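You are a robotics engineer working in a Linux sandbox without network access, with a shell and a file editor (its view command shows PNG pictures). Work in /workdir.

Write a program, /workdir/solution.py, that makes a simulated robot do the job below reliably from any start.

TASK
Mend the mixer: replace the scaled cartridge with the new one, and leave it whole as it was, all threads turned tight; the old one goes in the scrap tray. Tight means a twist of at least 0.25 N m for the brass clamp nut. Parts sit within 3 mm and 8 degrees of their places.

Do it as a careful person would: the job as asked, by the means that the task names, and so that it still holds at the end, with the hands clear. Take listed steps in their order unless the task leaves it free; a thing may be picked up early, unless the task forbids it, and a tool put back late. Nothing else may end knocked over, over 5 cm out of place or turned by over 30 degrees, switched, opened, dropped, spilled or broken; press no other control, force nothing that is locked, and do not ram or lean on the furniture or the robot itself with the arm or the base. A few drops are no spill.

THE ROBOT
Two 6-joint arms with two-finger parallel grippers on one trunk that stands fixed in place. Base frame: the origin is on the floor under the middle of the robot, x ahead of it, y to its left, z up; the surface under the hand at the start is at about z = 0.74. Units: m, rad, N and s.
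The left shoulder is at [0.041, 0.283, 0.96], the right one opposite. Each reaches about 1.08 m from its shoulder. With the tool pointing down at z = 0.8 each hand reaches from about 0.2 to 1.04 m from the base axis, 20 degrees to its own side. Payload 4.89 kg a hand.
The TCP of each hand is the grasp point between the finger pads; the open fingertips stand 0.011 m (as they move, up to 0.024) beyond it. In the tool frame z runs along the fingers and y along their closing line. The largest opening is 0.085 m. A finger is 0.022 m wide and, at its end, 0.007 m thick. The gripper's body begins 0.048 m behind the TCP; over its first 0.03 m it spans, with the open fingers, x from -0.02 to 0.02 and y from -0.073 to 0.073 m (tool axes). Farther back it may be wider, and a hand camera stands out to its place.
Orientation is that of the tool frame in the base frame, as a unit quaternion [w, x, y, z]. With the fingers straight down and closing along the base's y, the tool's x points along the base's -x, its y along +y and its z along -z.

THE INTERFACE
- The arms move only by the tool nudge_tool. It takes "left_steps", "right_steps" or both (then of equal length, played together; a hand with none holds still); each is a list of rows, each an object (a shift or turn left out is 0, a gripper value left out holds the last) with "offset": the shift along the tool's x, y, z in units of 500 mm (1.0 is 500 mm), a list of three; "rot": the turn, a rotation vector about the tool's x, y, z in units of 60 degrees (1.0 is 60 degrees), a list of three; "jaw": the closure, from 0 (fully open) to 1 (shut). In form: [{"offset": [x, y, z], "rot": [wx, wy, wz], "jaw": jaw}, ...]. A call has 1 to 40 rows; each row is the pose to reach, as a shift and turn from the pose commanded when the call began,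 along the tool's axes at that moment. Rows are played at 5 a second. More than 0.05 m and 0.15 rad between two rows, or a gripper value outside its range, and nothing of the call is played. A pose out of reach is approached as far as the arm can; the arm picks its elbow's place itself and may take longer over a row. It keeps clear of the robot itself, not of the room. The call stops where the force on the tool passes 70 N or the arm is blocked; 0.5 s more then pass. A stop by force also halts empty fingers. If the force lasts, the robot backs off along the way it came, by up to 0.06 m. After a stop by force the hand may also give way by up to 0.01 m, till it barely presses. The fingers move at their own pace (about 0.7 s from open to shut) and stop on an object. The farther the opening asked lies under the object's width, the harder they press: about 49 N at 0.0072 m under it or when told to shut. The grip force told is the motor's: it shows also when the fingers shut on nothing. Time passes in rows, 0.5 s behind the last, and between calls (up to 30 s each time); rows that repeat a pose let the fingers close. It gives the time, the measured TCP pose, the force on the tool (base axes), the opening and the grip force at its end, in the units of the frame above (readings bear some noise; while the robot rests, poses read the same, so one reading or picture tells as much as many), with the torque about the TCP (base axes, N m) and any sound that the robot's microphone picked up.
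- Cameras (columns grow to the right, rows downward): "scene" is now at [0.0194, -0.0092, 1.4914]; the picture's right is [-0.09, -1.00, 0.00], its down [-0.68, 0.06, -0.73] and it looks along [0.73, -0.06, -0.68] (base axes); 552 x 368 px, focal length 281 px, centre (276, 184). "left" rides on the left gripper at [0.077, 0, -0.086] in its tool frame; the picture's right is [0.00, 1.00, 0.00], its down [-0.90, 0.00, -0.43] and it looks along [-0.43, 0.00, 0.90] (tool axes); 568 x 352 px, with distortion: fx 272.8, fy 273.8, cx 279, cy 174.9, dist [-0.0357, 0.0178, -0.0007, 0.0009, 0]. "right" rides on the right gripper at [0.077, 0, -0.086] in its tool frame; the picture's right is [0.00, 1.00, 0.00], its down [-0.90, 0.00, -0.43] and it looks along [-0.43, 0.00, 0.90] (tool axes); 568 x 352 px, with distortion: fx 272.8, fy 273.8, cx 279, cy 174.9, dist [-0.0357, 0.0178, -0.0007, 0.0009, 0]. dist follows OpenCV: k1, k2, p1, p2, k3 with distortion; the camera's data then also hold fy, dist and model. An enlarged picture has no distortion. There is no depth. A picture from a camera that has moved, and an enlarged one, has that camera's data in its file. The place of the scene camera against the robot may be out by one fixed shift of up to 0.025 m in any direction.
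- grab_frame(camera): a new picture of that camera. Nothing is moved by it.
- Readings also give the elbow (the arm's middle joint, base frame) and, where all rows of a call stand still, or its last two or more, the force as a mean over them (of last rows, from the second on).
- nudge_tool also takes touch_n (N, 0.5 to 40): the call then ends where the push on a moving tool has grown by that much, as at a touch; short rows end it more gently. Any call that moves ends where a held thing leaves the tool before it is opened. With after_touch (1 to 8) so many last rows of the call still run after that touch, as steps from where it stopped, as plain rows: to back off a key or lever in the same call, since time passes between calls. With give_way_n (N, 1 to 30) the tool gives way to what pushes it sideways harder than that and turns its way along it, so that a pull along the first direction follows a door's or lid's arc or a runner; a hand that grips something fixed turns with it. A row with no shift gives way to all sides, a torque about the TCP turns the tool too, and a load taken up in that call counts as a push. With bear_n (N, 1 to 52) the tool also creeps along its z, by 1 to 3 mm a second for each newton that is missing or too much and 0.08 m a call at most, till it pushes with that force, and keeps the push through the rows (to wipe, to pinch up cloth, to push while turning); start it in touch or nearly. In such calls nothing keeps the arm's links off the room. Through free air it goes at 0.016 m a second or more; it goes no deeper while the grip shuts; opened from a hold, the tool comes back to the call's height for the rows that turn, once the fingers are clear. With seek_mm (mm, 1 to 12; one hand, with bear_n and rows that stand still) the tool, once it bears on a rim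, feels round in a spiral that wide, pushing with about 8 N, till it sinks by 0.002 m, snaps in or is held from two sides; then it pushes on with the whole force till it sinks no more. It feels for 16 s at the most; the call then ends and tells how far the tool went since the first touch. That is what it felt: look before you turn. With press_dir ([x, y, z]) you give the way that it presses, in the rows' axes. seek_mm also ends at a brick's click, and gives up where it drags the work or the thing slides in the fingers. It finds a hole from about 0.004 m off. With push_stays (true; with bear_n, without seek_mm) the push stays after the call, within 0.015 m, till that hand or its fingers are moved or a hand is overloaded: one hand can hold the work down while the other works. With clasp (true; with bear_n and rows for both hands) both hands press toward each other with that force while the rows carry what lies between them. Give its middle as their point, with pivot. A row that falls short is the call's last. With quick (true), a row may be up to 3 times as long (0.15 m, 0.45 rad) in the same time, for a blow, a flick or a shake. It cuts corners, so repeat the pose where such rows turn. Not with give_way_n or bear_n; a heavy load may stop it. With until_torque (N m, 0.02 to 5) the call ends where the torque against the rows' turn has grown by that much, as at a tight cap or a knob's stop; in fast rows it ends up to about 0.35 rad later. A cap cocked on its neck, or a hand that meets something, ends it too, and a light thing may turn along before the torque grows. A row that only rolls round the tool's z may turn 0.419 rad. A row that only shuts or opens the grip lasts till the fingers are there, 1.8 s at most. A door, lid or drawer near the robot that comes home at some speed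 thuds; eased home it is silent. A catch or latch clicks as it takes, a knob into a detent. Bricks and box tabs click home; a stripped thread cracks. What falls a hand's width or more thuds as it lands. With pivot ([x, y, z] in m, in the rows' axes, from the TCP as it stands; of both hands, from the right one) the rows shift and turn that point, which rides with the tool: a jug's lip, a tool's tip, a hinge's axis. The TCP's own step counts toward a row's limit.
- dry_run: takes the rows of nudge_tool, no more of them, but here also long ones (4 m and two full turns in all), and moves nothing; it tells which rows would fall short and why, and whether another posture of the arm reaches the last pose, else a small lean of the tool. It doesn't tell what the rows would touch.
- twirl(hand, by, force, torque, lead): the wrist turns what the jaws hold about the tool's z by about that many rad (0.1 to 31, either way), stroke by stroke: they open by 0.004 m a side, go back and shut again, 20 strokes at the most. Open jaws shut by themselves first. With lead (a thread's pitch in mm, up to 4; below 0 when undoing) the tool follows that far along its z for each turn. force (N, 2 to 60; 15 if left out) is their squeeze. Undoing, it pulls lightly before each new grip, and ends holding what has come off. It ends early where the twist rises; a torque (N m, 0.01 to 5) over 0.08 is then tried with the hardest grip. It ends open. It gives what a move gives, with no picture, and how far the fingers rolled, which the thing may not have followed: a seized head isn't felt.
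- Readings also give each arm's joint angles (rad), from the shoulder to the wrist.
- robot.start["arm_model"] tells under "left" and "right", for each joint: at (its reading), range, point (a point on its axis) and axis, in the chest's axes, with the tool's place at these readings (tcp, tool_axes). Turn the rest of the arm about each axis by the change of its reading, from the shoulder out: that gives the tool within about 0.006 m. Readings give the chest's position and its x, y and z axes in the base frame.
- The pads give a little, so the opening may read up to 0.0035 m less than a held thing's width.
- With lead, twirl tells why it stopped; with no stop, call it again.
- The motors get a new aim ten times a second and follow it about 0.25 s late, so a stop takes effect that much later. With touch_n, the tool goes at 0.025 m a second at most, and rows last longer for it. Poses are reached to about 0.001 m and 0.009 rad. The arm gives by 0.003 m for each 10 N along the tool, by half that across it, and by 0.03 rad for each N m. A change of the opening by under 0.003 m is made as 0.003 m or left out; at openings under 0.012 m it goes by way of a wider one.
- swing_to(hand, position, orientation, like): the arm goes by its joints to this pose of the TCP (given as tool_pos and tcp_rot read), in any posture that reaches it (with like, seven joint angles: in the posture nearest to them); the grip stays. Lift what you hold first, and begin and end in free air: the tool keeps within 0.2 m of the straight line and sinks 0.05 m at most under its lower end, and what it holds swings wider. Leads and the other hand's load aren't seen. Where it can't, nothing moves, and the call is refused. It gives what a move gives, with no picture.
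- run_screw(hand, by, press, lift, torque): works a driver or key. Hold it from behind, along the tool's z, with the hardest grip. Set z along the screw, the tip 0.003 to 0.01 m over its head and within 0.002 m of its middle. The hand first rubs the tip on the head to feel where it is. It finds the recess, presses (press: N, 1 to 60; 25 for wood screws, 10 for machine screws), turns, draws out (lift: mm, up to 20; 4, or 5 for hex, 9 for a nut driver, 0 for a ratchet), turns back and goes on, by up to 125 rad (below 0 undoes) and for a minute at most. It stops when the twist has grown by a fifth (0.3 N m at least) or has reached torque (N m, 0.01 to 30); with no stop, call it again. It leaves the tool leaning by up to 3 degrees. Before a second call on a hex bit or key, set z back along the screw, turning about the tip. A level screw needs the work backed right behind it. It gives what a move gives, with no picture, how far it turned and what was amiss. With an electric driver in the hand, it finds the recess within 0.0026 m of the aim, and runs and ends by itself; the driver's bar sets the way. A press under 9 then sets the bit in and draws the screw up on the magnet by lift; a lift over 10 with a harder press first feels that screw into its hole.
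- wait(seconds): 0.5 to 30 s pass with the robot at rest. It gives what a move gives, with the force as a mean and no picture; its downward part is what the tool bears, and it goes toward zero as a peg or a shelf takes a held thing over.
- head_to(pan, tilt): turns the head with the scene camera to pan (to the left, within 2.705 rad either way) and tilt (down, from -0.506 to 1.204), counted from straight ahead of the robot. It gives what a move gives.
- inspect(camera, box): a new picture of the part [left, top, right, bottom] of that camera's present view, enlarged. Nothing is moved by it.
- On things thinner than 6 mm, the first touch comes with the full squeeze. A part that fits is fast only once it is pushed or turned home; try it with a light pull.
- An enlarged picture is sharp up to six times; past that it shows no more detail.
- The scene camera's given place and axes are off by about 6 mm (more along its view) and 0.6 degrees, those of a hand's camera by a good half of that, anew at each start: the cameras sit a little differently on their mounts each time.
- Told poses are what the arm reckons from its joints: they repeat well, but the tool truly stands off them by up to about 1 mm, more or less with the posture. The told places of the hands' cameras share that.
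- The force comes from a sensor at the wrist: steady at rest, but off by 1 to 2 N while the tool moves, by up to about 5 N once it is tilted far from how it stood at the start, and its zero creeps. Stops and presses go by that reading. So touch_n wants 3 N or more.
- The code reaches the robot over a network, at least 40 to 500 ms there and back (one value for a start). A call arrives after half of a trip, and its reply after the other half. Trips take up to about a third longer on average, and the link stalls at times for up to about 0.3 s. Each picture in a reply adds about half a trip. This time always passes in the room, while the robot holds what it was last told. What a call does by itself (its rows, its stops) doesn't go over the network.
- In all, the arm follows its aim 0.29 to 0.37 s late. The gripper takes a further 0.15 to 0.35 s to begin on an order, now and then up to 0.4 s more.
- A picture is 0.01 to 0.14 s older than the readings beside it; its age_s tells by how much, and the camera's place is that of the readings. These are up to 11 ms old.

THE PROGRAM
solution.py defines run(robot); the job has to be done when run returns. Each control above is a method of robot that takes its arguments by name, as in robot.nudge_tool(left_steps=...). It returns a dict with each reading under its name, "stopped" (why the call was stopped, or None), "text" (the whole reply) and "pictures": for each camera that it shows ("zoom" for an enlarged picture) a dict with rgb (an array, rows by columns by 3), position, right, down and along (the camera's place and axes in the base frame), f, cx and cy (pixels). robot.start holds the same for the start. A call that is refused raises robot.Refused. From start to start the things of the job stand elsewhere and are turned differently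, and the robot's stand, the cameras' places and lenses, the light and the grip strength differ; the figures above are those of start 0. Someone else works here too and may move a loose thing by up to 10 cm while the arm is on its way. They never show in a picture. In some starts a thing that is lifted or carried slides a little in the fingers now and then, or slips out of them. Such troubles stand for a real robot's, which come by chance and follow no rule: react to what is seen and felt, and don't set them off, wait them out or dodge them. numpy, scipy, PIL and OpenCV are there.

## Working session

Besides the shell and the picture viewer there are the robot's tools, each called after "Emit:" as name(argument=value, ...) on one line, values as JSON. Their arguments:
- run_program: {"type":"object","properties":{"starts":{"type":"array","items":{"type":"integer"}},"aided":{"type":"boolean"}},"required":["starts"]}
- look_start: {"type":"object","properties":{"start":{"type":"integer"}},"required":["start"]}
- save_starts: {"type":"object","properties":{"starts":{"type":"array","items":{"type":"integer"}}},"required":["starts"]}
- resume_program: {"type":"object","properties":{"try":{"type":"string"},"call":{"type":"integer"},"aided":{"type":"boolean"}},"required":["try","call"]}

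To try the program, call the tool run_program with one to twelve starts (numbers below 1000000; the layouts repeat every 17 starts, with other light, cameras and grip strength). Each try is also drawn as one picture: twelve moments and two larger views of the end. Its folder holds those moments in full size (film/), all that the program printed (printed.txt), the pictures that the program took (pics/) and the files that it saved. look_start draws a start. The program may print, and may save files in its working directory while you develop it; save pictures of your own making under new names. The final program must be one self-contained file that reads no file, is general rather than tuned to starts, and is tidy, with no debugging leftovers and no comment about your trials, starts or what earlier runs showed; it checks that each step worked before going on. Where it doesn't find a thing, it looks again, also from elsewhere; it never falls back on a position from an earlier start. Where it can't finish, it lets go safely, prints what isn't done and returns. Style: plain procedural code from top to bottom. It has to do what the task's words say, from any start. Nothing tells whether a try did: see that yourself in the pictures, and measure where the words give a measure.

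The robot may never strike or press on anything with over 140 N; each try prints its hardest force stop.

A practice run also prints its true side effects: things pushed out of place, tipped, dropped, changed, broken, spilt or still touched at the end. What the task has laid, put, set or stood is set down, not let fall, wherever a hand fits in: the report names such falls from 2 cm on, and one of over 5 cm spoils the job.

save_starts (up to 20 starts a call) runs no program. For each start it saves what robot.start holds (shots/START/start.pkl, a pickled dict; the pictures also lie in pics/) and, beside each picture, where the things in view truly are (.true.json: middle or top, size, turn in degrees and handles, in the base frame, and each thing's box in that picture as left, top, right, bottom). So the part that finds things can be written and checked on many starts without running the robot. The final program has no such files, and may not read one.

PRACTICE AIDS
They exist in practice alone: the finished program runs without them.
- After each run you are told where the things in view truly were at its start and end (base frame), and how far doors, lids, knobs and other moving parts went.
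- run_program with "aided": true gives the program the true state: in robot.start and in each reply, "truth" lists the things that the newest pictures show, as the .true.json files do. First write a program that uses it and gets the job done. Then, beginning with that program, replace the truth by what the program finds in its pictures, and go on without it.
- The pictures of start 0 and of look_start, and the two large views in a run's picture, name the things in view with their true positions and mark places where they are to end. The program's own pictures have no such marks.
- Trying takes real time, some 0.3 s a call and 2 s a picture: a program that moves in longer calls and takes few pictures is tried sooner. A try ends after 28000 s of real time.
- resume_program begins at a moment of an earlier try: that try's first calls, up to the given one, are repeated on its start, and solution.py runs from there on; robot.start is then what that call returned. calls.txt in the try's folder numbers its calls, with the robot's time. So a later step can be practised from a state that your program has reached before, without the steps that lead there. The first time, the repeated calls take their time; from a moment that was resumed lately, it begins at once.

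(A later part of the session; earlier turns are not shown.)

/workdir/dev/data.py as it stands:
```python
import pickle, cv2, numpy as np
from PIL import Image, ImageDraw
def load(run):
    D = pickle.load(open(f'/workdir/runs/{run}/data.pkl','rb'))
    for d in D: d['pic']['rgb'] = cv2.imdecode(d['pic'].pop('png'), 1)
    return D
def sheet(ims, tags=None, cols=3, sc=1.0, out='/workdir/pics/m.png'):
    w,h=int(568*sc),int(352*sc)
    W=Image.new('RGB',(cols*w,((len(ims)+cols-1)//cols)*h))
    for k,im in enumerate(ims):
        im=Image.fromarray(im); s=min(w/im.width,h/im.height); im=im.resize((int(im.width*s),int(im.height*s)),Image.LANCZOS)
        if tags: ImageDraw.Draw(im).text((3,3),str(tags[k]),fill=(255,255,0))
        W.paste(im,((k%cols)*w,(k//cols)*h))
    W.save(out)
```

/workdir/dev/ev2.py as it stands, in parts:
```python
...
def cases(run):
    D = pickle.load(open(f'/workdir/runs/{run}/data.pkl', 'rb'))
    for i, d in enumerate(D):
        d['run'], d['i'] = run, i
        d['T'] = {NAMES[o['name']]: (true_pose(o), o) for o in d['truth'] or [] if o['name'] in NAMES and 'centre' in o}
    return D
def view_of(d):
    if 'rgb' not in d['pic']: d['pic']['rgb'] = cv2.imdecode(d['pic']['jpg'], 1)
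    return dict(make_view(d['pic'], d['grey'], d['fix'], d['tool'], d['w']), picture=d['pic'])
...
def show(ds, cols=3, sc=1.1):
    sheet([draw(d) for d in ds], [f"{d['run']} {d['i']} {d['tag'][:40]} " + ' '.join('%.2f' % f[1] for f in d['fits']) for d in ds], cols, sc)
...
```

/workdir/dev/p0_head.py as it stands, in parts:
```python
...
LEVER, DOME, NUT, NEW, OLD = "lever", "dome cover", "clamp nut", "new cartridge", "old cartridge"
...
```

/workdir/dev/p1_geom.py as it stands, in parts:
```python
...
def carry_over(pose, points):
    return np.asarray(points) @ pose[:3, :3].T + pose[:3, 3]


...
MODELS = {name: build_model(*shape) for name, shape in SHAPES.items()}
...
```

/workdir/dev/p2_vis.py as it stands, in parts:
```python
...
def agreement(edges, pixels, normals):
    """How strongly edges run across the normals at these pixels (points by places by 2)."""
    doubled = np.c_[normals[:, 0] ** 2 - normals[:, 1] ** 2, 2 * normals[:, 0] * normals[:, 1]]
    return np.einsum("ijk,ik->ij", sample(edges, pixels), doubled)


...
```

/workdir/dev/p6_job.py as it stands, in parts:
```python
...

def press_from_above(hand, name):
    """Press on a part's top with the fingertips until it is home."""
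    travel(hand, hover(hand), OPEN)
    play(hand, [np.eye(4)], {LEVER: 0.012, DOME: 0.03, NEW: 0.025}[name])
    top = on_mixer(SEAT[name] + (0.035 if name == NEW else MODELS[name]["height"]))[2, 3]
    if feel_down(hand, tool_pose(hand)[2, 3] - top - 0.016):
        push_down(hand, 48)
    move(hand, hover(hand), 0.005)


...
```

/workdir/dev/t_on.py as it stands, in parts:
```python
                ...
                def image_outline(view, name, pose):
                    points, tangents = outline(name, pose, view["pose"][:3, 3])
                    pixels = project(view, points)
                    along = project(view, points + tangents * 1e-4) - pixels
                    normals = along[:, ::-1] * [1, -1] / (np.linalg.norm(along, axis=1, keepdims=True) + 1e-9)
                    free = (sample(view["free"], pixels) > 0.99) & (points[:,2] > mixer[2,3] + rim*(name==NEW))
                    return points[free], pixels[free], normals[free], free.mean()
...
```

```bash
cd /workdir; grep -h "fit#.*measure_on_mixer" runs/019*/printed.txt | awk '{print $3,$4,$5,$6}' | sed 's/p=.*//' | sort | awk '{k=$1; a[k]=a[k]" "$NF} END{for(k in a)print k,a[k]}'; grep -n "measure_on_mixer.*dome" runs/019_start{3,4,8,2,5}/printed.txt | cut -c1-120; grep -n -B12 -A8 "didn't come down" runs/019_start15/printed.txt | head -40 | cut -c1-200
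```

```text
new  s=0.51 s=0.54 s=0.57 s=0.58 s=0.59 s=0.59 s=0.60 s=0.60 s=0.60 s=0.61 s=0.61
lever  s=0.54 s=0.57 s=0.58 s=0.59 s=0.59 s=0.60 s=0.60 s=0.62 s=0.62 s=0.63 s=0.63 s=0.64 s=0.64 s=0.64 s=0.65 s=0.68
dome  s=0.32 s=0.32 s=0.32 s=0.35 s=0.36 s=0.37 s=0.39 s=0.40 s=0.40 s=0.41 s=0.43 s=0.44 s=0.44 s=0.44 s=0.45
clamp  s=0.42 s=0.44 s=0.48 s=0.49 s=0.49 s=0.50 s=0.51 s=0.52 s=0.52 s=0.54 s=0.54 s=0.56 s=0.57
runs/019_start3/printed.txt:255:     fit#32 measure_on_mixer<look_on_mixer<look_on_mixer<is_home dome cover s=0.37 p=[ 0
runs/019_start3/printed.txt:261:     fit#33 measure_on_mixer<look_on_mixer<look_on_mixer<back_off dome cover s=0.35 p=[ 
runs/019_start4/printed.txt:257:     fit#37 measure_on_mixer<look_on_mixer<look_on_mixer<is_home dome cover s=0.32 p=[0.
runs/019_start4/printed.txt:263:     fit#38 measure_on_mixer<look_on_mixer<look_on_mixer<back_off dome cover s=0.36 p=[0
runs/019_start8/printed.txt:349:     fit#34 measure_on_mixer<look_on_mixer<look_on_mixer<is_home dome cover s=0.32 p=[ 0
runs/019_start8/printed.txt:355:     fit#35 measure_on_mixer<look_on_mixer<look_on_mixer<back_off dome cover s=0.32 p=[ 
runs/019_start2/printed.txt:273:     fit#41 measure_on_mixer<look_on_mixer<look_on_mixer<is_home dome cover s=0.41 p=[0.
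runs/019_start5/printed.txt:252:     fit#29 measure_on_mixer<look_on_mixer<look_on_mixer<is_home dome cover s=0.39 p=[ 0
59-#65 [92] move<travel<grip_on_mixer r [ 0.6501 -0.0892  0.8753] y-0.3 t0.2 F[-0.4, 0.0, 1.1] Tz0.03 w0.0852  
60-#66 [94] move<grip_on_mixer<take_off r [ 0.6497 -0.0904  0.846 ] y-0.5 t-0.2 F[-0.5, 0.2, 0.9] Tz0.04 w0.0852  
61-#67 [95] settle<grip_on_mixer<take_off r [ 0.6494 -0.0893  0.8459] y-0.3 t-0.3 F[-0.6, 0.1, 0.9] Tz0.01 w0.0852  
62-#68 [96] settle<grip_on_mixer<take_off r [ 0.6494 -0.0893  0.8459] y-0.5 t0.3 F[-0.6, -0.1, 0.9] Tz0.0 w0.0852  
63-#69 [99] close_on<grip_on_mixer<take_off r [ 0.6494 -0.0897  0.8462] y-0.1 t0.2 F[-3.7, -0.9, 1.1] Tz-0.09 w0.0583  
64-#70 [100] nudge<pull_off<take_off r [ 0.6494 -0.0897  0.8462] y-0.1 t0.2 F[-0.4, 0.4, -8.1] Tz-0.07 w0.0583  
65-#71 [102] nudge<pull_off<take_off r [ 0.6502 -0.0894  0.8525] y-0.0 t0.2 F[-0.4, -0.1, -0.4] Tz0.0 w0.0583  heard: pop
66-#72 [105] move<take_off<strip r [ 0.6502 -0.0905  0.9282] y-0.0 t0.2 F[-0.8, -0.1, -0.3] Tz-0.01 w0.0583  
67-#73 [108] move<travel<set_down r [ 0.5771 -0.2687  0.9289] y1.4 t-0.1 F[-0.3, 0.1, -0.1] Tz0.0 w0.0581  
68-#74 [110] move<travel<set_down r [ 0.5791 -0.2693  0.7981] y1.9 t0.5 F[-0.4, 0.0, 1.4] Tz0.02 w0.054  
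69-     fit#22 measure_grasp<set_down<put_aside<strip dome cover s=0.28 p=[ 0.586  -0.2687  0.767 ] yaw=1.9 lean=0.6 TRUE [0.576, -0.269, 0.761] z0=0.74 yaw=23 tilt=0
70-#76 [111] move<feel_down<set_down r [ 0.579  -0.2693  0.7982] y1.9 t0.5 F[-0.2, 0.0, 1.9] Tz0.0 w0.054  the force on the tool changed by as much as was asked 
71:Trying again: the dome cover didn't come down on the table
72-#77 [113] move<back_off r [ 0.5796 -0.2691  0.8401] y1.9 t0.5 F[-0.3, 0.1, -0.1] Tz-0.02 w0.054  
73-#78 [114] move<travel<set_down r [ 0.5777 -0.2695  0.7982] y2.1 t0.5 F[-1.1, 0.4, 1.8] Tz0.01 w0.054  
74-#79 [116] move<travel<set_down r [ 0.5786 -0.2694  0.7983] y2.1 t0.0 F[-1.8, 0.2, 4.6] Tz0.01 w0.0535  
75-     fit#23 measure_grasp<set_down<put_aside<strip dome cover s=0.28 p=[ 0.5843 -0.2688  0.7704] yaw=3.1 lean=10.0 TRUE [0.575, -0.269, 0.761] z0=0.74 yaw=22 tilt=0
76-#81 [117] move<feel_down<set_down r [ 0.5787 -0.2694  0.7984] y1.9 t0.0 F[-0.3, 0.4, 1.7] Tz-0.01 w0.0535  the force on the tool changed by as much as was asked 
77:Trying again: the dome cover didn't come down on the table
78-#82 [119] move<back_off r [ 0.5782 -0.2695  0.8391] y1.9 t0.0 F[0.0, -0.1, 0.0] Tz-0.01 w0.0535  
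79-#83 [120] move<travel<set_down r [ 0.5785 -0.2692  0.7986] y1.9 t0.3 F[-0.4, 0.1, 0.5] Tz0.04 w0.0535  
80-     fit#24 measure_grasp<set_down<put_aside<strip dome cover s=0.29 p=[ 0.5847 -0.2691  0.7702] yaw=0.1 lean=10.5 TRUE [0.575, -0.27, 0.761] z0=0.74 yaw=22 tilt=0
81-#85 [122] move<feel_down<set_down r [ 0.5787 -0.2693  0.7983] y1.9 t0.3 F[-0.4, 0.1, 1.3] Tz0.03 w0.0535  the force on the tool changed by as much as was asked 
82:Trying again: the dome cover didn't come down on the table
83-#86 [124] move<back_off r [ 0.5782 -0.2693  0.8396] y1.9 t0.3 F[-0.3, 0.0, -0.2] Tz-0.01 w0.0535  
84-#87 [126] move<travel<set_down r [ 0.5786 -0.2693  0.7983] y1.9 t0.3 F[-1.1, 0.3, 3.4] Tz0.03 w0.0535  
85-     fit#25 measure_grasp<set_down<put_aside<strip dome cover s=0.28 p=[ 0.5853 -0.269   0.7659] yaw=1.8 lean=1.5 TRUE [0.575, -0.27, 0.761] z0=0.74 yaw=22 tilt=0
86-#89 [127] move<feel_down<set_down r [ 0.5786 -0.2692  0.7983] y1.9 t0.3 F[-0.4, 0.2, 1.7] Tz0.03 w0.0535  the force on the tool changed by as much as was asked 
87:Trying again: the dome cover didn't come down on the table
88-#90 [129] move<back_off r [ 0.579  -0.2693  0.8403] y1.9 t0.3 F[-0.1, 0.0, 0.0] Tz-0.02 w0.0535  
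89-#91 [130] move<travel<set_down r [ 0.578  -0.2696  0.7982] y2.1 t0.3 F[-1.3, -0.1, 3.7] Tz-0.01 w0.0535  
90-#92 [131] move<travel<set_down r [ 0.5784 -0.2694  0.7981] y1.6 t0.1 F[-0.4, -0.7, 4.6] Tz0.01 w0.0535  
91-     fit#26 measure_grasp<set_down<put_aside<strip dome cover s=0.29 p=[ 0.5846 -0.2689  0.7666] yaw=1.3 lean=1.1 TRUE [0.574, -0.269, 0.761] z0=0.74 yaw=21 tilt=0
92-#94 [133] move<feel_down<set_down r [ 0.5784 -0.2695  0.7982] y1.7 t0.1 F[-0.3, -0.1, 1.0] Tz0.01 w0.0535  the force on the tool changed by as much as was asked 
93:Trying again: the dome cover didn't come down on the table
94-#95 [135] move<back_off r [ 0.5784 -0.2692  0.8395] y1.7 t0.0 F[-0.2, 0.3, -0.2] Tz0.0 w0.0535  
95-#96 [136] move<travel<set_down r [ 0.5783 -0.2698  0.7982] y1.7 t0.1 F[-0.5, 0.1, 2.1] Tz0.01 w0.0535  
96-#97 [137] move<travel<set_down r [ 0.5784 -0.2695  0.7984] y2.2 t0.1 F[-0.7, -0.3, 3.7] Tz0.01 w0.0535  
97-     fit#27 measure_grasp<set_down<put_aside<strip dome cover s=0.29 p=[ 0.5843 -0.2691  0.7704] yaw=0.7 lean=10.3 TRUE [0.574, -0.27, 0.761] z0=0.74 yaw=22 tilt=0
98-#99 [138] move<feel_down<set_down r [ 0.5784 -0.2694  0.7984] y2.2 t0.1 F[-0.2, -0.2, 1.7] Tz0.0 w0.0535  the force on the tool changed by as much as was asked 
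```

```bash
cd /workdir; for s in 8 6; do grep -n -B24 "didn't come tight" runs/019_start$s/printed.txt | cut -c1-170 | head -0; n=$(grep -n "ONMIXER clamp" runs/019_start$s/printed.txt | head -1 | cut -d: -f1); sed -n $((n-22)),${n}p runs/019_start$s/printed.txt | cut -c1-200; done
```

```text
#204 [349] let_go<screw_on_nut r [ 0.7999 -0.0899  0.856 ] y-105.6 t0.0 F[-0.3, -0.4, 0.8] Tz0.02 w0.0661  
#205 [351] roll<screw_on_nut r [ 0.7996 -0.0899  0.8558] y14.3 t0.0 F[-0.2, 0.5, 1.0] Tz0.01 w0.0661  
#206 [353] roll<screw_on_nut r [ 0.7998 -0.0899  0.8557] y134.8 t-0.1 F[0.0, 0.0, 0.8] Tz0.02 w0.0661  
#207 [355] close_on<screw_on_nut r [ 0.8    -0.0898  0.8558] y134.8 t-0.1 F[0.0, 0.1, 1.1] Tz0.04 w0.05  
#208 [358] roll<screw_on_nut r [ 0.8001 -0.0899  0.8552] y14.5 t-0.2 F[-0.2, 0.2, 0.8] Tz0.08 w0.05  
#209 [361] roll<screw_on_nut r [ 0.7997 -0.0897  0.8542] y-105.8 t0.0 F[-0.4, -0.1, 0.6] Tz0.03 w0.05  
#210 [363] let_go<screw_on_nut r [ 0.7997 -0.0897  0.8542] y-105.8 t0.0 F[0.0, -0.2, 0.7] Tz0.01 w0.0661  
#211 [365] roll<screw_on_nut r [ 0.7995 -0.0897  0.854 ] y14.5 t0.0 F[-0.4, 0.3, 1.0] Tz0.02 w0.0661  
#212 [367] roll<screw_on_nut r [ 0.7995 -0.0896  0.8541] y134.8 t0.1 F[0.1, 0.2, 1.0] Tz0.03 w0.0661  
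#213 [369] close_on<screw_on_nut r [ 0.7995 -0.0895  0.8542] y134.8 t0.1 F[-1.3, -0.3, 1.0] Tz0.04 w0.0508  
#214 [372] roll<screw_on_nut r [ 0.8001 -0.0899  0.8538] y14.4 t0.0 F[0.2, -1.7, 1.1] Tz-0.01 w0.0508  
#215 [375] roll<screw_on_nut r [ 0.7997 -0.0902  0.8528] y-105.8 t0.0 F[-1.5, -0.4, 2.6] Tz0.04 w0.0508  
#216 [376] let_go<screw_on_nut r [ 0.7997 -0.0902  0.8528] y-105.8 t0.0 F[-0.4, 0.0, 0.5] Tz0.03 w0.0661  
#217 [378] roll<screw_on_nut r [ 0.7996 -0.0901  0.8528] y14.5 t-0.2 F[-0.4, 0.0, 1.0] Tz0.01 w0.0661  
#218 [380] roll<screw_on_nut r [ 0.7997 -0.0901  0.8525] y134.7 t-0.1 F[-0.1, -0.1, 0.7] Tz0.02 w0.0661  
#219 [382] close_on<screw_on_nut r [ 0.7997 -0.0899  0.8527] y134.8 t-0.3 F[-0.5, -0.5, 0.6] Tz0.05 w0.0508  
#220 [386] roll<screw_on_nut r [ 0.7998 -0.0897  0.8523] y15.7 t0.1 F[-0.2, -0.2, 1.1] Tz-0.48 w0.0508  the torque grew by the amount asked 
#221 [387] let_go<screw_on_nut r [ 0.7998 -0.0897  0.8523] y17.1 t0.1 F[-0.3, 0.2, 0.6] Tz0.01 w0.0707  
#222 [390] move<screw_on_nut r [ 0.7995 -0.0897  0.9293] y17.1 t0.1 F[-0.4, -0.1, 0.1] Tz0.01 w0.0707  
#223 [392] move<travel<measure_on_mixer r [ 0.7719 -0.0901  0.9074] y-0.6 t25.7 F[-1.4, 0.3, 0.5] Tz0.02 w0.0847  
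#224 [392] move<travel<measure_on_mixer r [ 0.7712 -0.0891  0.907 ] y-0.5 t25.5 F[-1.8, 0.0, 0.5] Tz0.03 w0.0847  
     fit#29 measure_on_mixer<look_on_mixer<look_on_mixer<is_home clamp nut s=0.42 p=[ 0.7996 -0.0898  0.8242] yaw=-0.4 lean=0.5 TRUE [0.8, -0.09, 0.841] z0=0.825 yaw=-13 tilt=0
     ONMIXER clamp nut -0.26 []
#211 [350] roll<screw_on_nut r [0.8496 0.0103 0.8542] y20.5 t0.5 F[-0.5, 0.3, 0.0] Tz-0.01 w0.0665  
#212 [352] roll<screw_on_nut r [0.8497 0.0101 0.8541] y140.5 t-0.2 F[-0.6, 0.2, -0.3] Tz-0.01 w0.0665  
#213 [354] close_on<screw_on_nut r [0.8499 0.0099 0.854 ] y140.5 t-0.1 F[-0.2, 0.1, 0.5] Tz0.0 w0.0509  
#214 [357] roll<screw_on_nut r [0.85   0.0097 0.8535] y20.1 t0.2 F[-0.9, -0.1, -0.2] Tz0.04 w0.0509  
#215 [360] roll<screw_on_nut r [0.8501 0.0101 0.8528] y-100.4 t0.1 F[4.3, 2.3, 0.7] Tz0.05 w0.0509  
#216 [362] let_go<screw_on_nut r [0.8501 0.01   0.8528] y-100.7 t0.0 F[-0.2, 0.4, 0.6] Tz0.0 w0.066  
#217 [365] roll<screw_on_nut r [0.8498 0.0099 0.852 ] y20.0 t0.2 F[-0.5, 0.2, 0.1] Tz-0.01 w0.066  
#218 [367] roll<screw_on_nut r [0.8493 0.0104 0.8522] y140.5 t-0.1 F[-0.1, -0.1, -0.2] Tz0.0 w0.066  
#219 [369] close_on<screw_on_nut r [0.8493 0.0103 0.8527] y140.5 t-0.0 F[-1.5, -1.0, 1.9] Tz-0.01 w0.0504  
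#220 [372] roll<screw_on_nut r [0.8505 0.0101 0.8521] y19.7 t0.2 F[3.6, 2.3, 0.1] Tz0.05 w0.0504  
#221 [375] roll<screw_on_nut r [0.8501 0.0093 0.8512] y-100.4 t0.0 F[-0.3, -2.9, -0.4] Tz0.03 w0.0504  
#222 [376] let_go<screw_on_nut r [0.8494 0.0099 0.8512] y-100.2 t-0.1 F[-0.5, 0.1, -0.1] Tz0.01 w0.0667  
#223 [378] roll<screw_on_nut r [0.8496 0.0102 0.8512] y20.1 t0.2 F[-0.5, 0.0, 0.1] Tz-0.02 w0.0667  
#224 [380] roll<screw_on_nut r [0.8503 0.0098 0.8506] y140.6 t-0.1 F[0.2, -0.1, -0.1] Tz0.0 w0.0665  
#225 [382] close_on<screw_on_nut r [0.8502 0.0097 0.8507] y140.4 t-0.1 F[-1.8, -0.9, 2.2] Tz-0.01 w0.0504  
#226 [385] roll<screw_on_nut r [0.8497 0.0097 0.8503] y19.7 t0.1 F[1.2, 2.6, 0.0] Tz0.03 w0.0504  
#227 [386] roll<screw_on_nut r [0.8502 0.0098 0.8501] y-3.7 t0.2 F[2.4, 2.2, 0.2] Tz-0.58 w0.0504  the torque grew by the amount asked 
#228 [388] let_go<screw_on_nut r [0.8496 0.0098 0.8499] y-2.4 t0.2 F[-0.2, -0.2, -0.2] Tz0.01 w0.0715  
#229 [390] move<screw_on_nut r [0.85   0.0106 0.9225] y-2.4 t-0.1 F[0.1, 0.1, -0.2] Tz-0.01 w0.0715  
#230 [392] move<travel<measure_on_mixer r [0.8216 0.0102 0.9065] y-0.0 t25.7 F[-0.4, 0.4, 0.3] Tz-0.03 w0.0852  
#231 [393] move<travel<measure_on_mixer r [0.8219 0.0101 0.9054] y-0.0 t25.7 F[-0.4, 0.2, 0.3] Tz0.01 w0.0852  
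     fit#32 measure_on_mixer<look_on_mixer<look_on_mixer<is_home clamp nut s=0.49 p=[0.8497 0.0096 0.8234] yaw=-0.1 lean=0.6 TRUE [0.85, 0.01, 0.841] z0=0.825 yaw=-45 tilt=0
     ONMIXER clamp nut -0.02 []
```

```bash
cd /workdir; for s in 2 5 10 14; do n=$(grep -n "ONMIXER clamp" runs/019_start$s/printed.txt | head -1 | cut -d: -f1); sed -n $((n-14)),${n}p runs/019_start$s/printed.txt | grep -A12 "torque grew" | grep -v "travel\|fit#"| cut -c1-150; done
```

```text
#237 [400] roll<screw_on_nut r [0.7502 0.0098 0.8484] y24.4 t0.2 F[-0.8, 0.3, 0.5] Tz-0.41 w0.0504  the torque grew by the amount asked 
#238 [401] screw_on_nut r [0.7502 0.0098 0.8483] y23.4 t0.2 F[-0.3, 0.9, 0.7] Tz0.46 w0.0504  
#239 [403] screw_on_nut r [0.7501 0.0097 0.8482] y21.6 t0.1 F[-0.1, -0.3, 1.0] Tz0.5 w0.0504  
#240 [404] let_go<screw_on_nut r [0.7501 0.0097 0.8482] y20.7 t0.1 F[-0.3, 0.0, 0.4] Tz0.0 w0.0716  
#241 [407] move<screw_on_nut r [0.7497 0.0097 0.9297] y20.9 t0.1 F[-0.4, 0.6, 0.2] Tz-0.02 w0.0716  
     ONMIXER clamp nut 0.09 []
#213 [389] roll<screw_on_nut r [ 0.7003 -0.041   0.8534] y22.4 t0.1 F[-1.2, 1.6, 0.7] Tz-0.55 w0.0505  the torque grew by the amount asked 
#214 [391] screw_on_nut r [ 0.7002 -0.0411  0.8533] y22.1 t0.2 F[0.8, -1.3, 0.4] Tz0.08 w0.0505  
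#215 [393] screw_on_nut r [ 0.7001 -0.0412  0.8533] y20.3 t0.2 F[0.3, -1.5, 0.4] Tz0.29 w0.0505  
#216 [395] screw_on_nut r [ 0.7001 -0.0412  0.8532] y18.3 t0.2 F[0.0, -0.3, 0.1] Tz0.65 w0.0505  
#217 [396] let_go<screw_on_nut r [ 0.7001 -0.0412  0.8532] y17.1 t0.2 F[-0.3, -0.2, 0.4] Tz0.0 w0.0714  
#218 [399] move<screw_on_nut r [ 0.7004 -0.0411  0.9308] y17.1 t0.2 F[0.0, 0.1, -0.6] Tz-0.01 w0.0714  
     ONMIXER clamp nut 0.07 []
#216 [404] roll<screw_on_nut r [ 0.7997 -0.0406  0.8513] y18.9 t0.0 F[0.2, 1.8, -0.1] Tz-0.41 w0.0504  the torque grew by the amount asked 
#217 [406] screw_on_nut r [ 0.7998 -0.0405  0.8513] y18.4 t-0.1 F[-0.1, -1.2, 0.7] Tz0.34 w0.0504  
#218 [407] screw_on_nut r [ 0.7998 -0.0405  0.8512] y16.3 t-0.1 F[0.4, -1.0, 0.2] Tz0.5 w0.0504  
#219 [409] let_go<screw_on_nut r [ 0.7998 -0.0405  0.8513] y15.4 t-0.1 F[0.0, 0.4, 0.0] Tz0.01 w0.0707  
#220 [411] move<screw_on_nut r [ 0.8004 -0.0406  0.9298] y15.4 t-0.1 F[0.3, 0.5, -0.4] Tz0.01 w0.0707  
     ONMIXER clamp nut 0.19 []
#218 [408] roll<screw_on_nut r [ 0.8001 -0.0399  0.8484] y19.9 t0.1 F[-1.1, -0.3, 1.0] Tz-0.54 w0.0504  the torque grew by the amount asked 
#219 [410] screw_on_nut r [ 0.8001 -0.0399  0.8483] y19.6 t0.1 F[0.6, 0.7, 0.4] Tz0.07 w0.0504  
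#220 [411] screw_on_nut r [ 0.8001 -0.0399  0.8483] y17.7 t-0.1 F[-0.4, -1.7, 1.4] Tz0.32 w0.0504  
#221 [413] screw_on_nut r [ 0.8001 -0.0399  0.8482] y15.6 t-0.2 F[-0.5, -0.9, 0.2] Tz0.73 w0.0504  
#222 [415] let_go<screw_on_nut r [ 0.8001 -0.0399  0.8483] y14.5 t-0.2 F[-0.3, 0.5, 0.0] Tz0.0 w0.0716  
#223 [417] move<screw_on_nut r [ 0.7996 -0.0402  0.9303] y14.5 t0.3 F[-0.2, 0.6, -0.4] Tz0.02 w0.0716  
     ONMIXER clamp nut 0.82 []
```

```bash
cd /workdir/dev; python ev2.py 019_start3:32 019_start4:37 019_start8:34,29 019_start15:22,20,21 019_start2:41 019_start6:32; sed -n 30,58p ../runs/019_start15/printed.txt | cut -c1-230
```

```text
#38 [51] move<travel<search r [ 0.6457 -0.0823  0.9759] y-56.7 t-8.8 F[-0.3, -0.1, 0.5] Tz-0.02 w0.0852  
#39 [52] move<travel<search r [ 0.6456 -0.0822  0.9759] y-56.6 t-8.4 F[-0.6, -0.1, 0.2] Tz-0.03 w0.0852  
     fit#13 examine<spot_in_view<search<survey new cartridge s=0.51 p=[ 0.7316 -0.0655  0.7412] yaw=83.8 lean=0.4 TRUE [0.735, -0.067, 0.773] z0=0.74 yaw=174 tilt=0
     fit#13 examine<spot_in_view<search<survey new cartridge s=0.51 p=[ 0.7319 -0.0658  0.74  ] yaw=84.0 lean=0.0 TRUE [0.735, -0.067, 0.773] z0=0.74 yaw=174 tilt=0
Done: find the mixer
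#42 [56] move<travel<grip_on_mixer r [ 0.6497 -0.0896  0.9154] y-0.5 t0.2 F[0.0, 0.5, 1.1] Tz0.01 w0.0763  
#43 [57] move<travel<grip_on_mixer r [ 0.6498 -0.0896  0.9156] y-0.3 t0.2 F[0.1, 0.0, 0.8] Tz0.01 w0.0763  
#44 [59] move<grip_on_mixer<take_off r [ 0.6498 -0.0895  0.8851] y-0.3 t-0.3 F[0.5, -0.1, 0.6] Tz0.02 w0.0763  
#45 [61] close_on<grip_on_mixer<take_off r [ 0.6498 -0.0898  0.8851] y-0.3 t-0.3 F[-0.2, 0.2, 0.8] Tz0.0 w0.0461  
#46 [63] nudge<pull_off<take_off r [ 0.6498 -0.0898  0.8851] y-0.3 t-0.3 F[0.0, 0.3, -7.8] Tz0.0 w0.0461  
#47 [64] nudge<pull_off<take_off r [ 0.6499 -0.0898  0.8851] y-0.2 t-0.5 F[-0.7, 0.6, -17.3] Tz0.01 w0.0461  
#48 [66] nudge<pull_off<take_off r [ 0.6502 -0.0901  0.8942] y-0.3 t-0.2 F[-0.4, 0.0, -0.4] Tz0.0 w0.0461  heard: pop
#49 [68] move<take_off<strip r [ 0.6499 -0.09    0.928 ] y-0.3 t-0.2 F[-0.4, 0.2, -1.0] Tz-0.02 w0.0461  
#50 [70] move<travel<set_down r [ 0.6402 -0.2448  0.9218] y1.6 t-0.2 F[-0.1, 0.5, 0.8] Tz0.0 w0.0101  the held thing left the tool heard: thud
Trying again: the lever slipped out of the fingers
#51 [71] move<back_off r [ 0.6402 -0.245   0.9219] y1.6 t-0.2 F[-0.6, 0.0, 0.3] Tz-0.01 w0.0  
#52 [72] move<travel<search r [ 0.6311 -0.2449  0.9757] y3.9 t-8.4 F[0.0, -0.1, 0.7] Tz-0.02 w0.0857  
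#53 [73] move<travel<search r [ 0.6323 -0.2447  0.9758] y4.5 t-8.6 F[0.0, 0.0, 0.8] Tz-0.01 w0.0852  
     fit#15 examine<spot_in_view<search<strip lever s=0.41 p=[ 0.6977 -0.3167  0.7827] yaw=-92.6 lean=175.8 TRUE [0.703, -0.353, 0.754] z0=0.731 yaw=-99 tilt=175
     fit#16 examine<spot_in_view<search<strip lever s=-1.00 p=[ 0.7864 -0.413   0.74  ] yaw=-90.0 lean=0.0 TRUE [0.703, -0.353, 0.754] z0=0.731 yaw=-99 tilt=175
     fit#16 examine<spot_in_view<search<strip lever s=-1.00 p=[ 0.7864 -0.413   0.74  ] yaw=-90.0 lean=0.0 TRUE [0.703, -0.353, 0.754] z0=0.731 yaw=-99 tilt=175
     fit#17 examine<spot_in_view<search<strip lever s=0.41 p=[ 0.708  -0.0756  0.7628] yaw=146.3 lean=89.4 TRUE [0.703, -0.353, 0.754] z0=0.731 yaw=-99 tilt=175
#58 [81] move<travel<search r [ 0.6379 -0.2532  0.9751] y78.5 t-8.7 F[-0.5, 0.7, 0.6] Tz0.02 w0.0852  
#59 [82] move<travel<search r [ 0.6388 -0.2531  0.9759] y78.5 t-8.7 F[-0.7, 0.4, 0.7] Tz0.03 w0.0852  
     fit#19 examine<spot_in_view<search<strip lever s=0.31 p=[ 0.5785 -0.1111  0.7644] yaw=-102.4 lean=92.3 TRUE [0.703, -0.353, 0.754] z0=0.731 yaw=-99 tilt=175
     fit#20 examine<spot_in_view<search<strip lever s=0.57 p=[ 0.7021 -0.3217  0.7812] yaw=-96.0 lean=172.9 TRUE [0.703, -0.353, 0.754] z0=0.731 yaw=-99 tilt=175
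     fit#21 examine<spot_in_view<search<strip lever s=0.45 p=[0.6579 0.039  0.763 ] yaw=-179.0 lean=89.2 TRUE [0.703, -0.353, 0.754] z0=0.731 yaw=-99 tilt=175
Done: take off the lever
#64 [91] move<travel<grip_on_mixer r [ 0.6502 -0.0898  0.9005] y-0.5 t0.2 F[0.0, -0.1, 0.5] Tz-0.01 w0.0852  
```

View /workdir/pics/m.png

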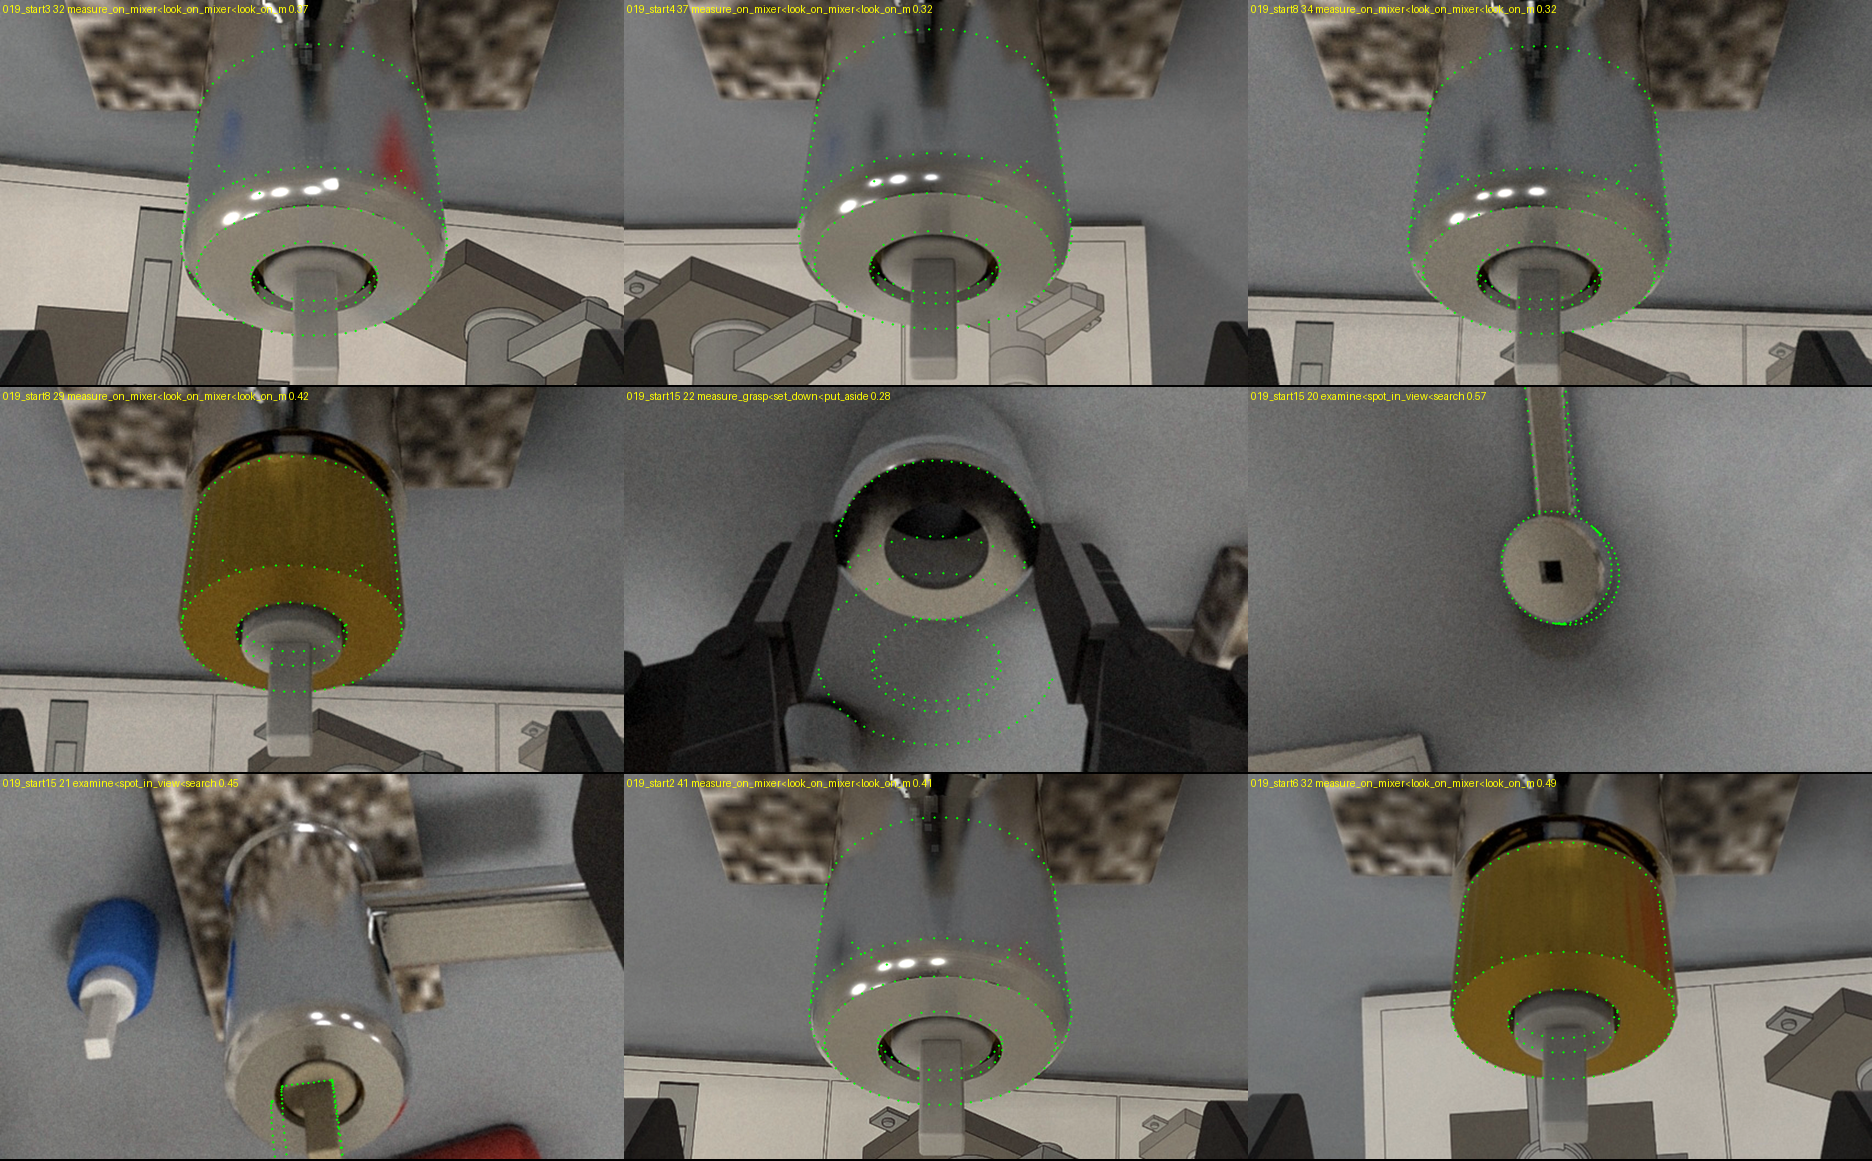

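```bash
cd /workdir/dev; cat > t_sc.py <<'E'
from ev2 import *
import collections
S=collections.defaultdict(list)
for run in sorted(os.path.basename(p) for a in sys.argv[1:] for p in glob.glob('/workdir/runs/'+a)):
    for d in cases(run):
        if not d['fits']: continue
        name,s,T=d['fits'][-1]
        if name not in d['T']: 
            if 'spot' not in d['tag']: continue
            ok=False
        else:
            o=d['T'][name][1]; P=carry_over(T,MODELS[name]['points']); c=(P.min(0)+P.max(0))/2
            ok=np.linalg.norm(c-o['centre'])<0.012
        v=view_of(d); _,px,nr,share=image_outline(v,name,T)
        r=agreement(v['ridges'],px[:,None]+nr[:,None]*np.array([-1,0,1.])[:,None],nr).max(1).mean() if len(px) else 0
        tag='<'.join(d['tag'].split('<')[:2])
        S[(tag,name,ok)].append((s,r,share))
for k in sorted(S):
    a=np.array(S[k]); print(k,len(a),'s',np.percentile(a[:,0],[0,50,100]),'r',np.percentile(a[:,1],[0,50,100]),'share',np.percentile(a[:,2],[0,50]))
E
python t_sc.py '019*' '017*'
```

```text
('examine<confirm', 'clamp nut', np.True_) 28 s [0.6  0.69 0.74] r [0.82 0.91 0.94] share [1. 1.]
('examine<confirm', 'dome cover', np.True_) 26 s [0.44 0.57 0.64] r [0.66 0.76 0.84] share [1. 1.]
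('examine<confirm', 'lever', np.True_) 23 s [0.55 0.63 0.68] r [0.69 0.78 0.82] share [0.87 0.91]
('examine<confirm', 'new cartridge', np.False_) 1 s [0.05 0.05 0.05] r [0.08 0.08 0.08] share [1. 1.]
('examine<confirm', 'new cartridge', np.True_) 38 s [0.49 0.67 0.8 ] r [0.6  0.79 0.91] share [1. 1.]
('examine<confirm', 'old cartridge', np.True_) 13 s [0.44 0.51 0.65] r [0.59 0.64 0.78] share [1. 1.]
('examine<spot_in_view', 'dome cover', np.False_) 9 s [0.15 0.52 0.68] r [0.21 0.58 0.72] share [0.31 1.  ]
('examine<spot_in_view', 'lever', np.False_) 4 s [-1.    0.36  0.45] r [0.07 0.44 0.53] share [0.21 0.43]
('examine<spot_in_view', 'lever', np.True_) 2 s [0.41 0.49 0.57] r [0.63 0.7  0.77] share [0.89 0.94]
('examine<spot_in_view', 'new cartridge', np.False_) 1 s [0.26 0.26 0.26] r [0.32 0.32 0.32] share [1. 1.]
('examine<spot_in_view', 'new cartridge', np.True_) 16 s [0.4  0.62 0.76] r [0.54 0.78 0.88] share [0.73 1.  ]
('find_mixer<survey', 'lever', np.True_) 14 s [0.49 0.6  0.69] r [0.65 0.75 0.8 ] share [0.5  0.85]
('measure_grasp<offer', 'clamp nut', np.True_) 16 s [0.67 0.74 0.81] r [0.83 0.88 0.91] share [0.73 0.76]
('measure_grasp<offer', 'dome cover', np.True_) 13 s [0.47 0.54 0.58] r [0.62 0.69 0.73] share [0.75 0.76]
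('measure_grasp<offer', 'lever', np.True_) 12 s [0.47 0.61 0.68] r [0.57 0.72 0.81] share [0.65 0.66]
('measure_grasp<offer', 'new cartridge', np.True_) 15 s [0.63 0.71 0.76] r [0.74 0.8  0.84] share [0.82 0.89]
('measure_grasp<set_down', 'clamp nut', np.True_) 14 s [0.67 0.75 0.82] r [0.83 0.89 0.91] share [0.74 0.75]
('measure_grasp<set_down', 'dome cover', np.False_) 16 s [0.28 0.28 0.29] r [0.3  0.33 0.36] share [0.71 0.72]
('measure_grasp<set_down', 'dome cover', np.True_) 13 s [0.44 0.49 0.55] r [0.56 0.66 0.73] share [0.74 0.76]
('measure_grasp<set_down', 'lever', np.True_) 13 s [0.55 0.63 0.67] r [0.67 0.71 0.76] share [0.65 0.66]
('measure_grasp<set_down', 'new cartridge', np.True_) 3 s [0.44 0.49 0.77] r [0.53 0.58 0.87] share [0.67 0.8 ]
('measure_grasp<set_down', 'old cartridge', np.True_) 13 s [0.35 0.49 0.58] r [0.49 0.67 0.72] share [0.73 0.83]
('measure_on_mixer<look_on_mixer', 'clamp nut', np.True_) 15 s [0.42 0.52 0.62] r [0.63 0.73 0.77] share [1. 1.]
('measure_on_mixer<look_on_mixer', 'dome cover', np.True_) 17 s [0.32 0.4  0.5 ] r [0.46 0.53 0.69] share [1. 1.]
('measure_on_mixer<look_on_mixer', 'lever', np.True_) 20 s [0.54 0.62 0.69] r [0.73 0.78 0.81] share [0.82 0.83]
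('measure_on_mixer<look_on_mixer', 'new cartridge', np.True_) 15 s [0.51 0.59 0.62] r [0.68 0.77 0.83] share [0.88 1.  ]
```

```bash
cd /workdir/dev; grep -h "spot_in_view.*dome" ../runs/019_start{3,4,8}/printed.txt | cut -c1-200; python - <<'E'
from ev2 import *
ds=[d for r in ('019_start3','019_start4','019_start8') for d in cases(r) if 'spot' in d['tag'] and d['fits'] and d['fits'][-1][0]==DOME]
show(ds,3,0.9)
E
```

```text
     fit#35 examine<spot_in_view<search<fetch dome cover s=0.62 p=[ 0.95   -0.1146  0.7647] yaw=85.8 lean=87.1 TRUE [0.75, -0.09, 0.841] z0=0.82 yaw=0 tilt=0
     fit#36 examine<spot_in_view<search<fetch dome cover s=0.60 p=[ 0.9364 -0.1139  0.7707] yaw=-94.2 lean=92.8 TRUE [0.75, -0.09, 0.841] z0=0.82 yaw=0 tilt=0
     fit#37 examine<spot_in_view<search<fetch dome cover s=0.53 p=[ 0.9898 -0.079   0.7733] yaw=-88.1 lean=92.7 TRUE [0.75, -0.09, 0.841] z0=0.82 yaw=0 tilt=0
     fit#40 examine<spot_in_view<search<fetch dome cover s=0.68 p=[ 1.0731 -0.0045  0.7683] yaw=89.9 lean=89.9 TRUE [0.75, 0.01, 0.841] z0=0.82 yaw=0 tilt=0
     fit#41 examine<spot_in_view<search<fetch dome cover s=0.48 p=[ 0.6523 -0.0022  0.7683] yaw=88.8 lean=87.9 TRUE [0.75, 0.01, 0.841] z0=0.82 yaw=0 tilt=0
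     fit#42 examine<spot_in_view<search<fetch dome cover s=0.52 p=[ 1.0319 -0.0046  0.7683] yaw=89.2 lean=90.3 TRUE [0.75, 0.01, 0.841] z0=0.82 yaw=0 tilt=0
     fit#37 examine<spot_in_view<search<fetch dome cover s=0.43 p=[ 0.7192 -0.1005  0.7687] yaw=-90.0 lean=90.7 TRUE [0.8, -0.09, 0.841] z0=0.82 yaw=0 tilt=0
     fit#38 examine<spot_in_view<search<fetch dome cover s=0.41 p=[ 0.7103 -0.1003  0.7684] yaw=90.3 lean=89.3 TRUE [0.8, -0.09, 0.841] z0=0.82 yaw=0 tilt=0
     fit#39 examine<spot_in_view<search<fetch dome cover s=0.15 p=[0.8496 0.1251 0.7678] yaw=28.4 lean=89.7 TRUE [0.8, -0.09, 0.841] z0=0.82 yaw=0 tilt=0
```

View /workdir/pics/m.png

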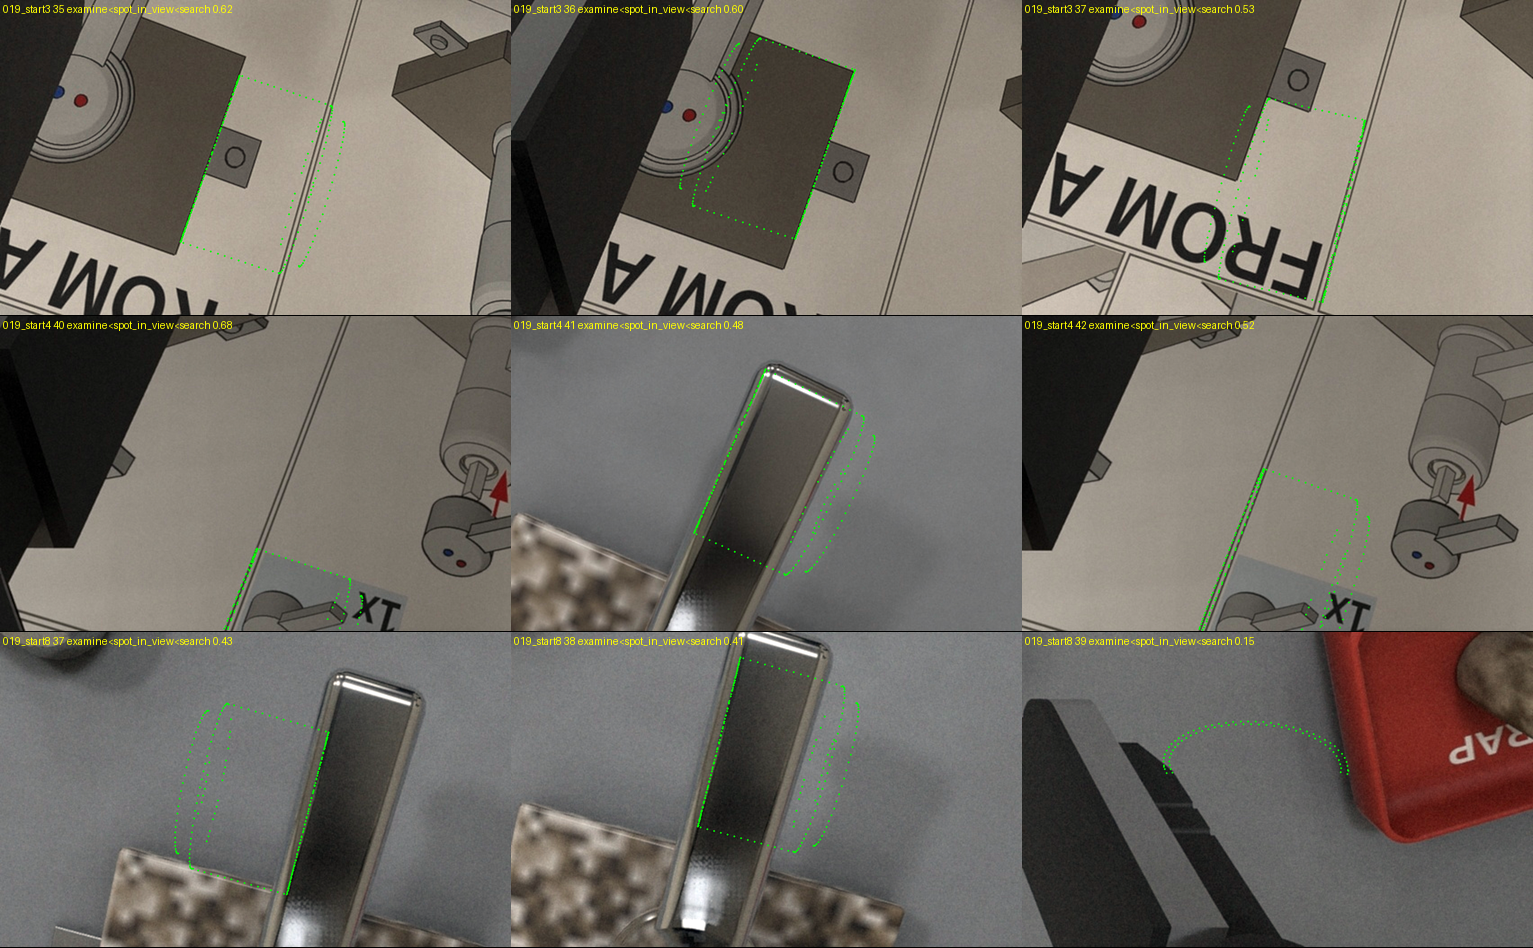

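```bash
cd /workdir; for f in runs/019_start*/printed.txt; do echo "$f: $(grep -B1 -E "heard: (snap|pop)" $f | grep -v '^--' | sed -E 's/^#[0-9]+ \[[0-9]+\] [a-z_]+<([a-z_]+)<([a-z_]+).* F\[[^,]*,[^,]*, ([^]]*)\].*w0[.0-9]* *(.*)/\2:\3 \4/' | sed 's/heard: //; s/press_from_above/P/; s/take_off/T/; s/push_on/O/' | tr '\n' ' ' | cut -c1-250)"; done; grep -h "measure_on_mixer.* lever" runs/019*/printed.txt | sed -E 's/.*p=\[([^]]*)\].*(z0=[0-9.]*).*/\1 \2/' | awk '{print $3,$4}' | paste - -
```

```text
runs/019_start10/printed.txt: T:-14.0  T:-0.8 pop T:-3.4  T:-0.7 pop O:11.7  O:15.5 snap P:21.9  P:25.3 snap 
runs/019_start12/printed.txt: T:-17.4  T:-1.6 pop T:-8.2  T:-0.7 pop O:16.9  O:21.5 snap P:26.9  P:29.5 snap 
runs/019_start14/printed.txt: T:-17.0  T:-0.9 pop T:-8.1  T:-0.1 pop O:16.8  O:21.0 snap P:21.6  P:25.8 snap 
runs/019_start15/printed.txt: T:-17.3  T:-0.4 pop T:-8.1  T:-0.4 pop 
runs/019_start16/printed.txt: T:-13.6  T:-1.1 pop T:-8.3  T:-0.3 pop O:16.0  O:19.0 snap P:31.9  P:36.0 snap 
runs/019_start2/printed.txt: T:-14.6  T:2.0 pop T:-5.8  T:-0.1 pop O:12.4  O:16.4 snap P:32.9  P:36.8 snap 
runs/019_start3/printed.txt: T:-8.8  T:-1.0 pop T:-8.2  T:0.2 pop O:17.7  O:21.9 snap 
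runs/019_start4/printed.txt: T:-14.0  T:-1.0 pop T:-7.6  T:-0.9 pop O:11.6  O:15.8 snap 
runs/019_start5/printed.txt: T:-14.6  T:0.7 pop T:-8.3  T:0.0 pop O:12.3  O:17.3 snap P:35.3  P:39.5 snap 
runs/019_start6/printed.txt: T:-9.5  T:-0.6 pop T:-7.2  T:-0.3 pop O:13.2  O:17.0 snap P:29.0  P:33.0 snap 
runs/019_start8/printed.txt: T:-17.1  T:-0.4 pop T:-5.0  T:-0.3 pop O:11.7  O:16.0 snap 
runs/019_start9/printed.txt: T:-23.7  T:-2.0 pop T:-16.8  T:-0.5 pop P:21.9  P:25.5 snap P:32.6  P:36.2 snap 
0.8629 z0=0.864	0.8632 z0=0.863
0.863 z0=0.864	0.8632 z0=0.863
0.8627 z0=0.864	0.8624 z0=0.863
0.8616 z0=0.864	0.8613 z0=0.863
0.8624 z0=0.864	0.8624 z0=0.863
0.8636 z0=0.864	0.8634 z0=0.863
0.8615 z0=0.864	0.8611 z0=0.863
0.863 z0=0.864	0.8634 z0=0.863
```

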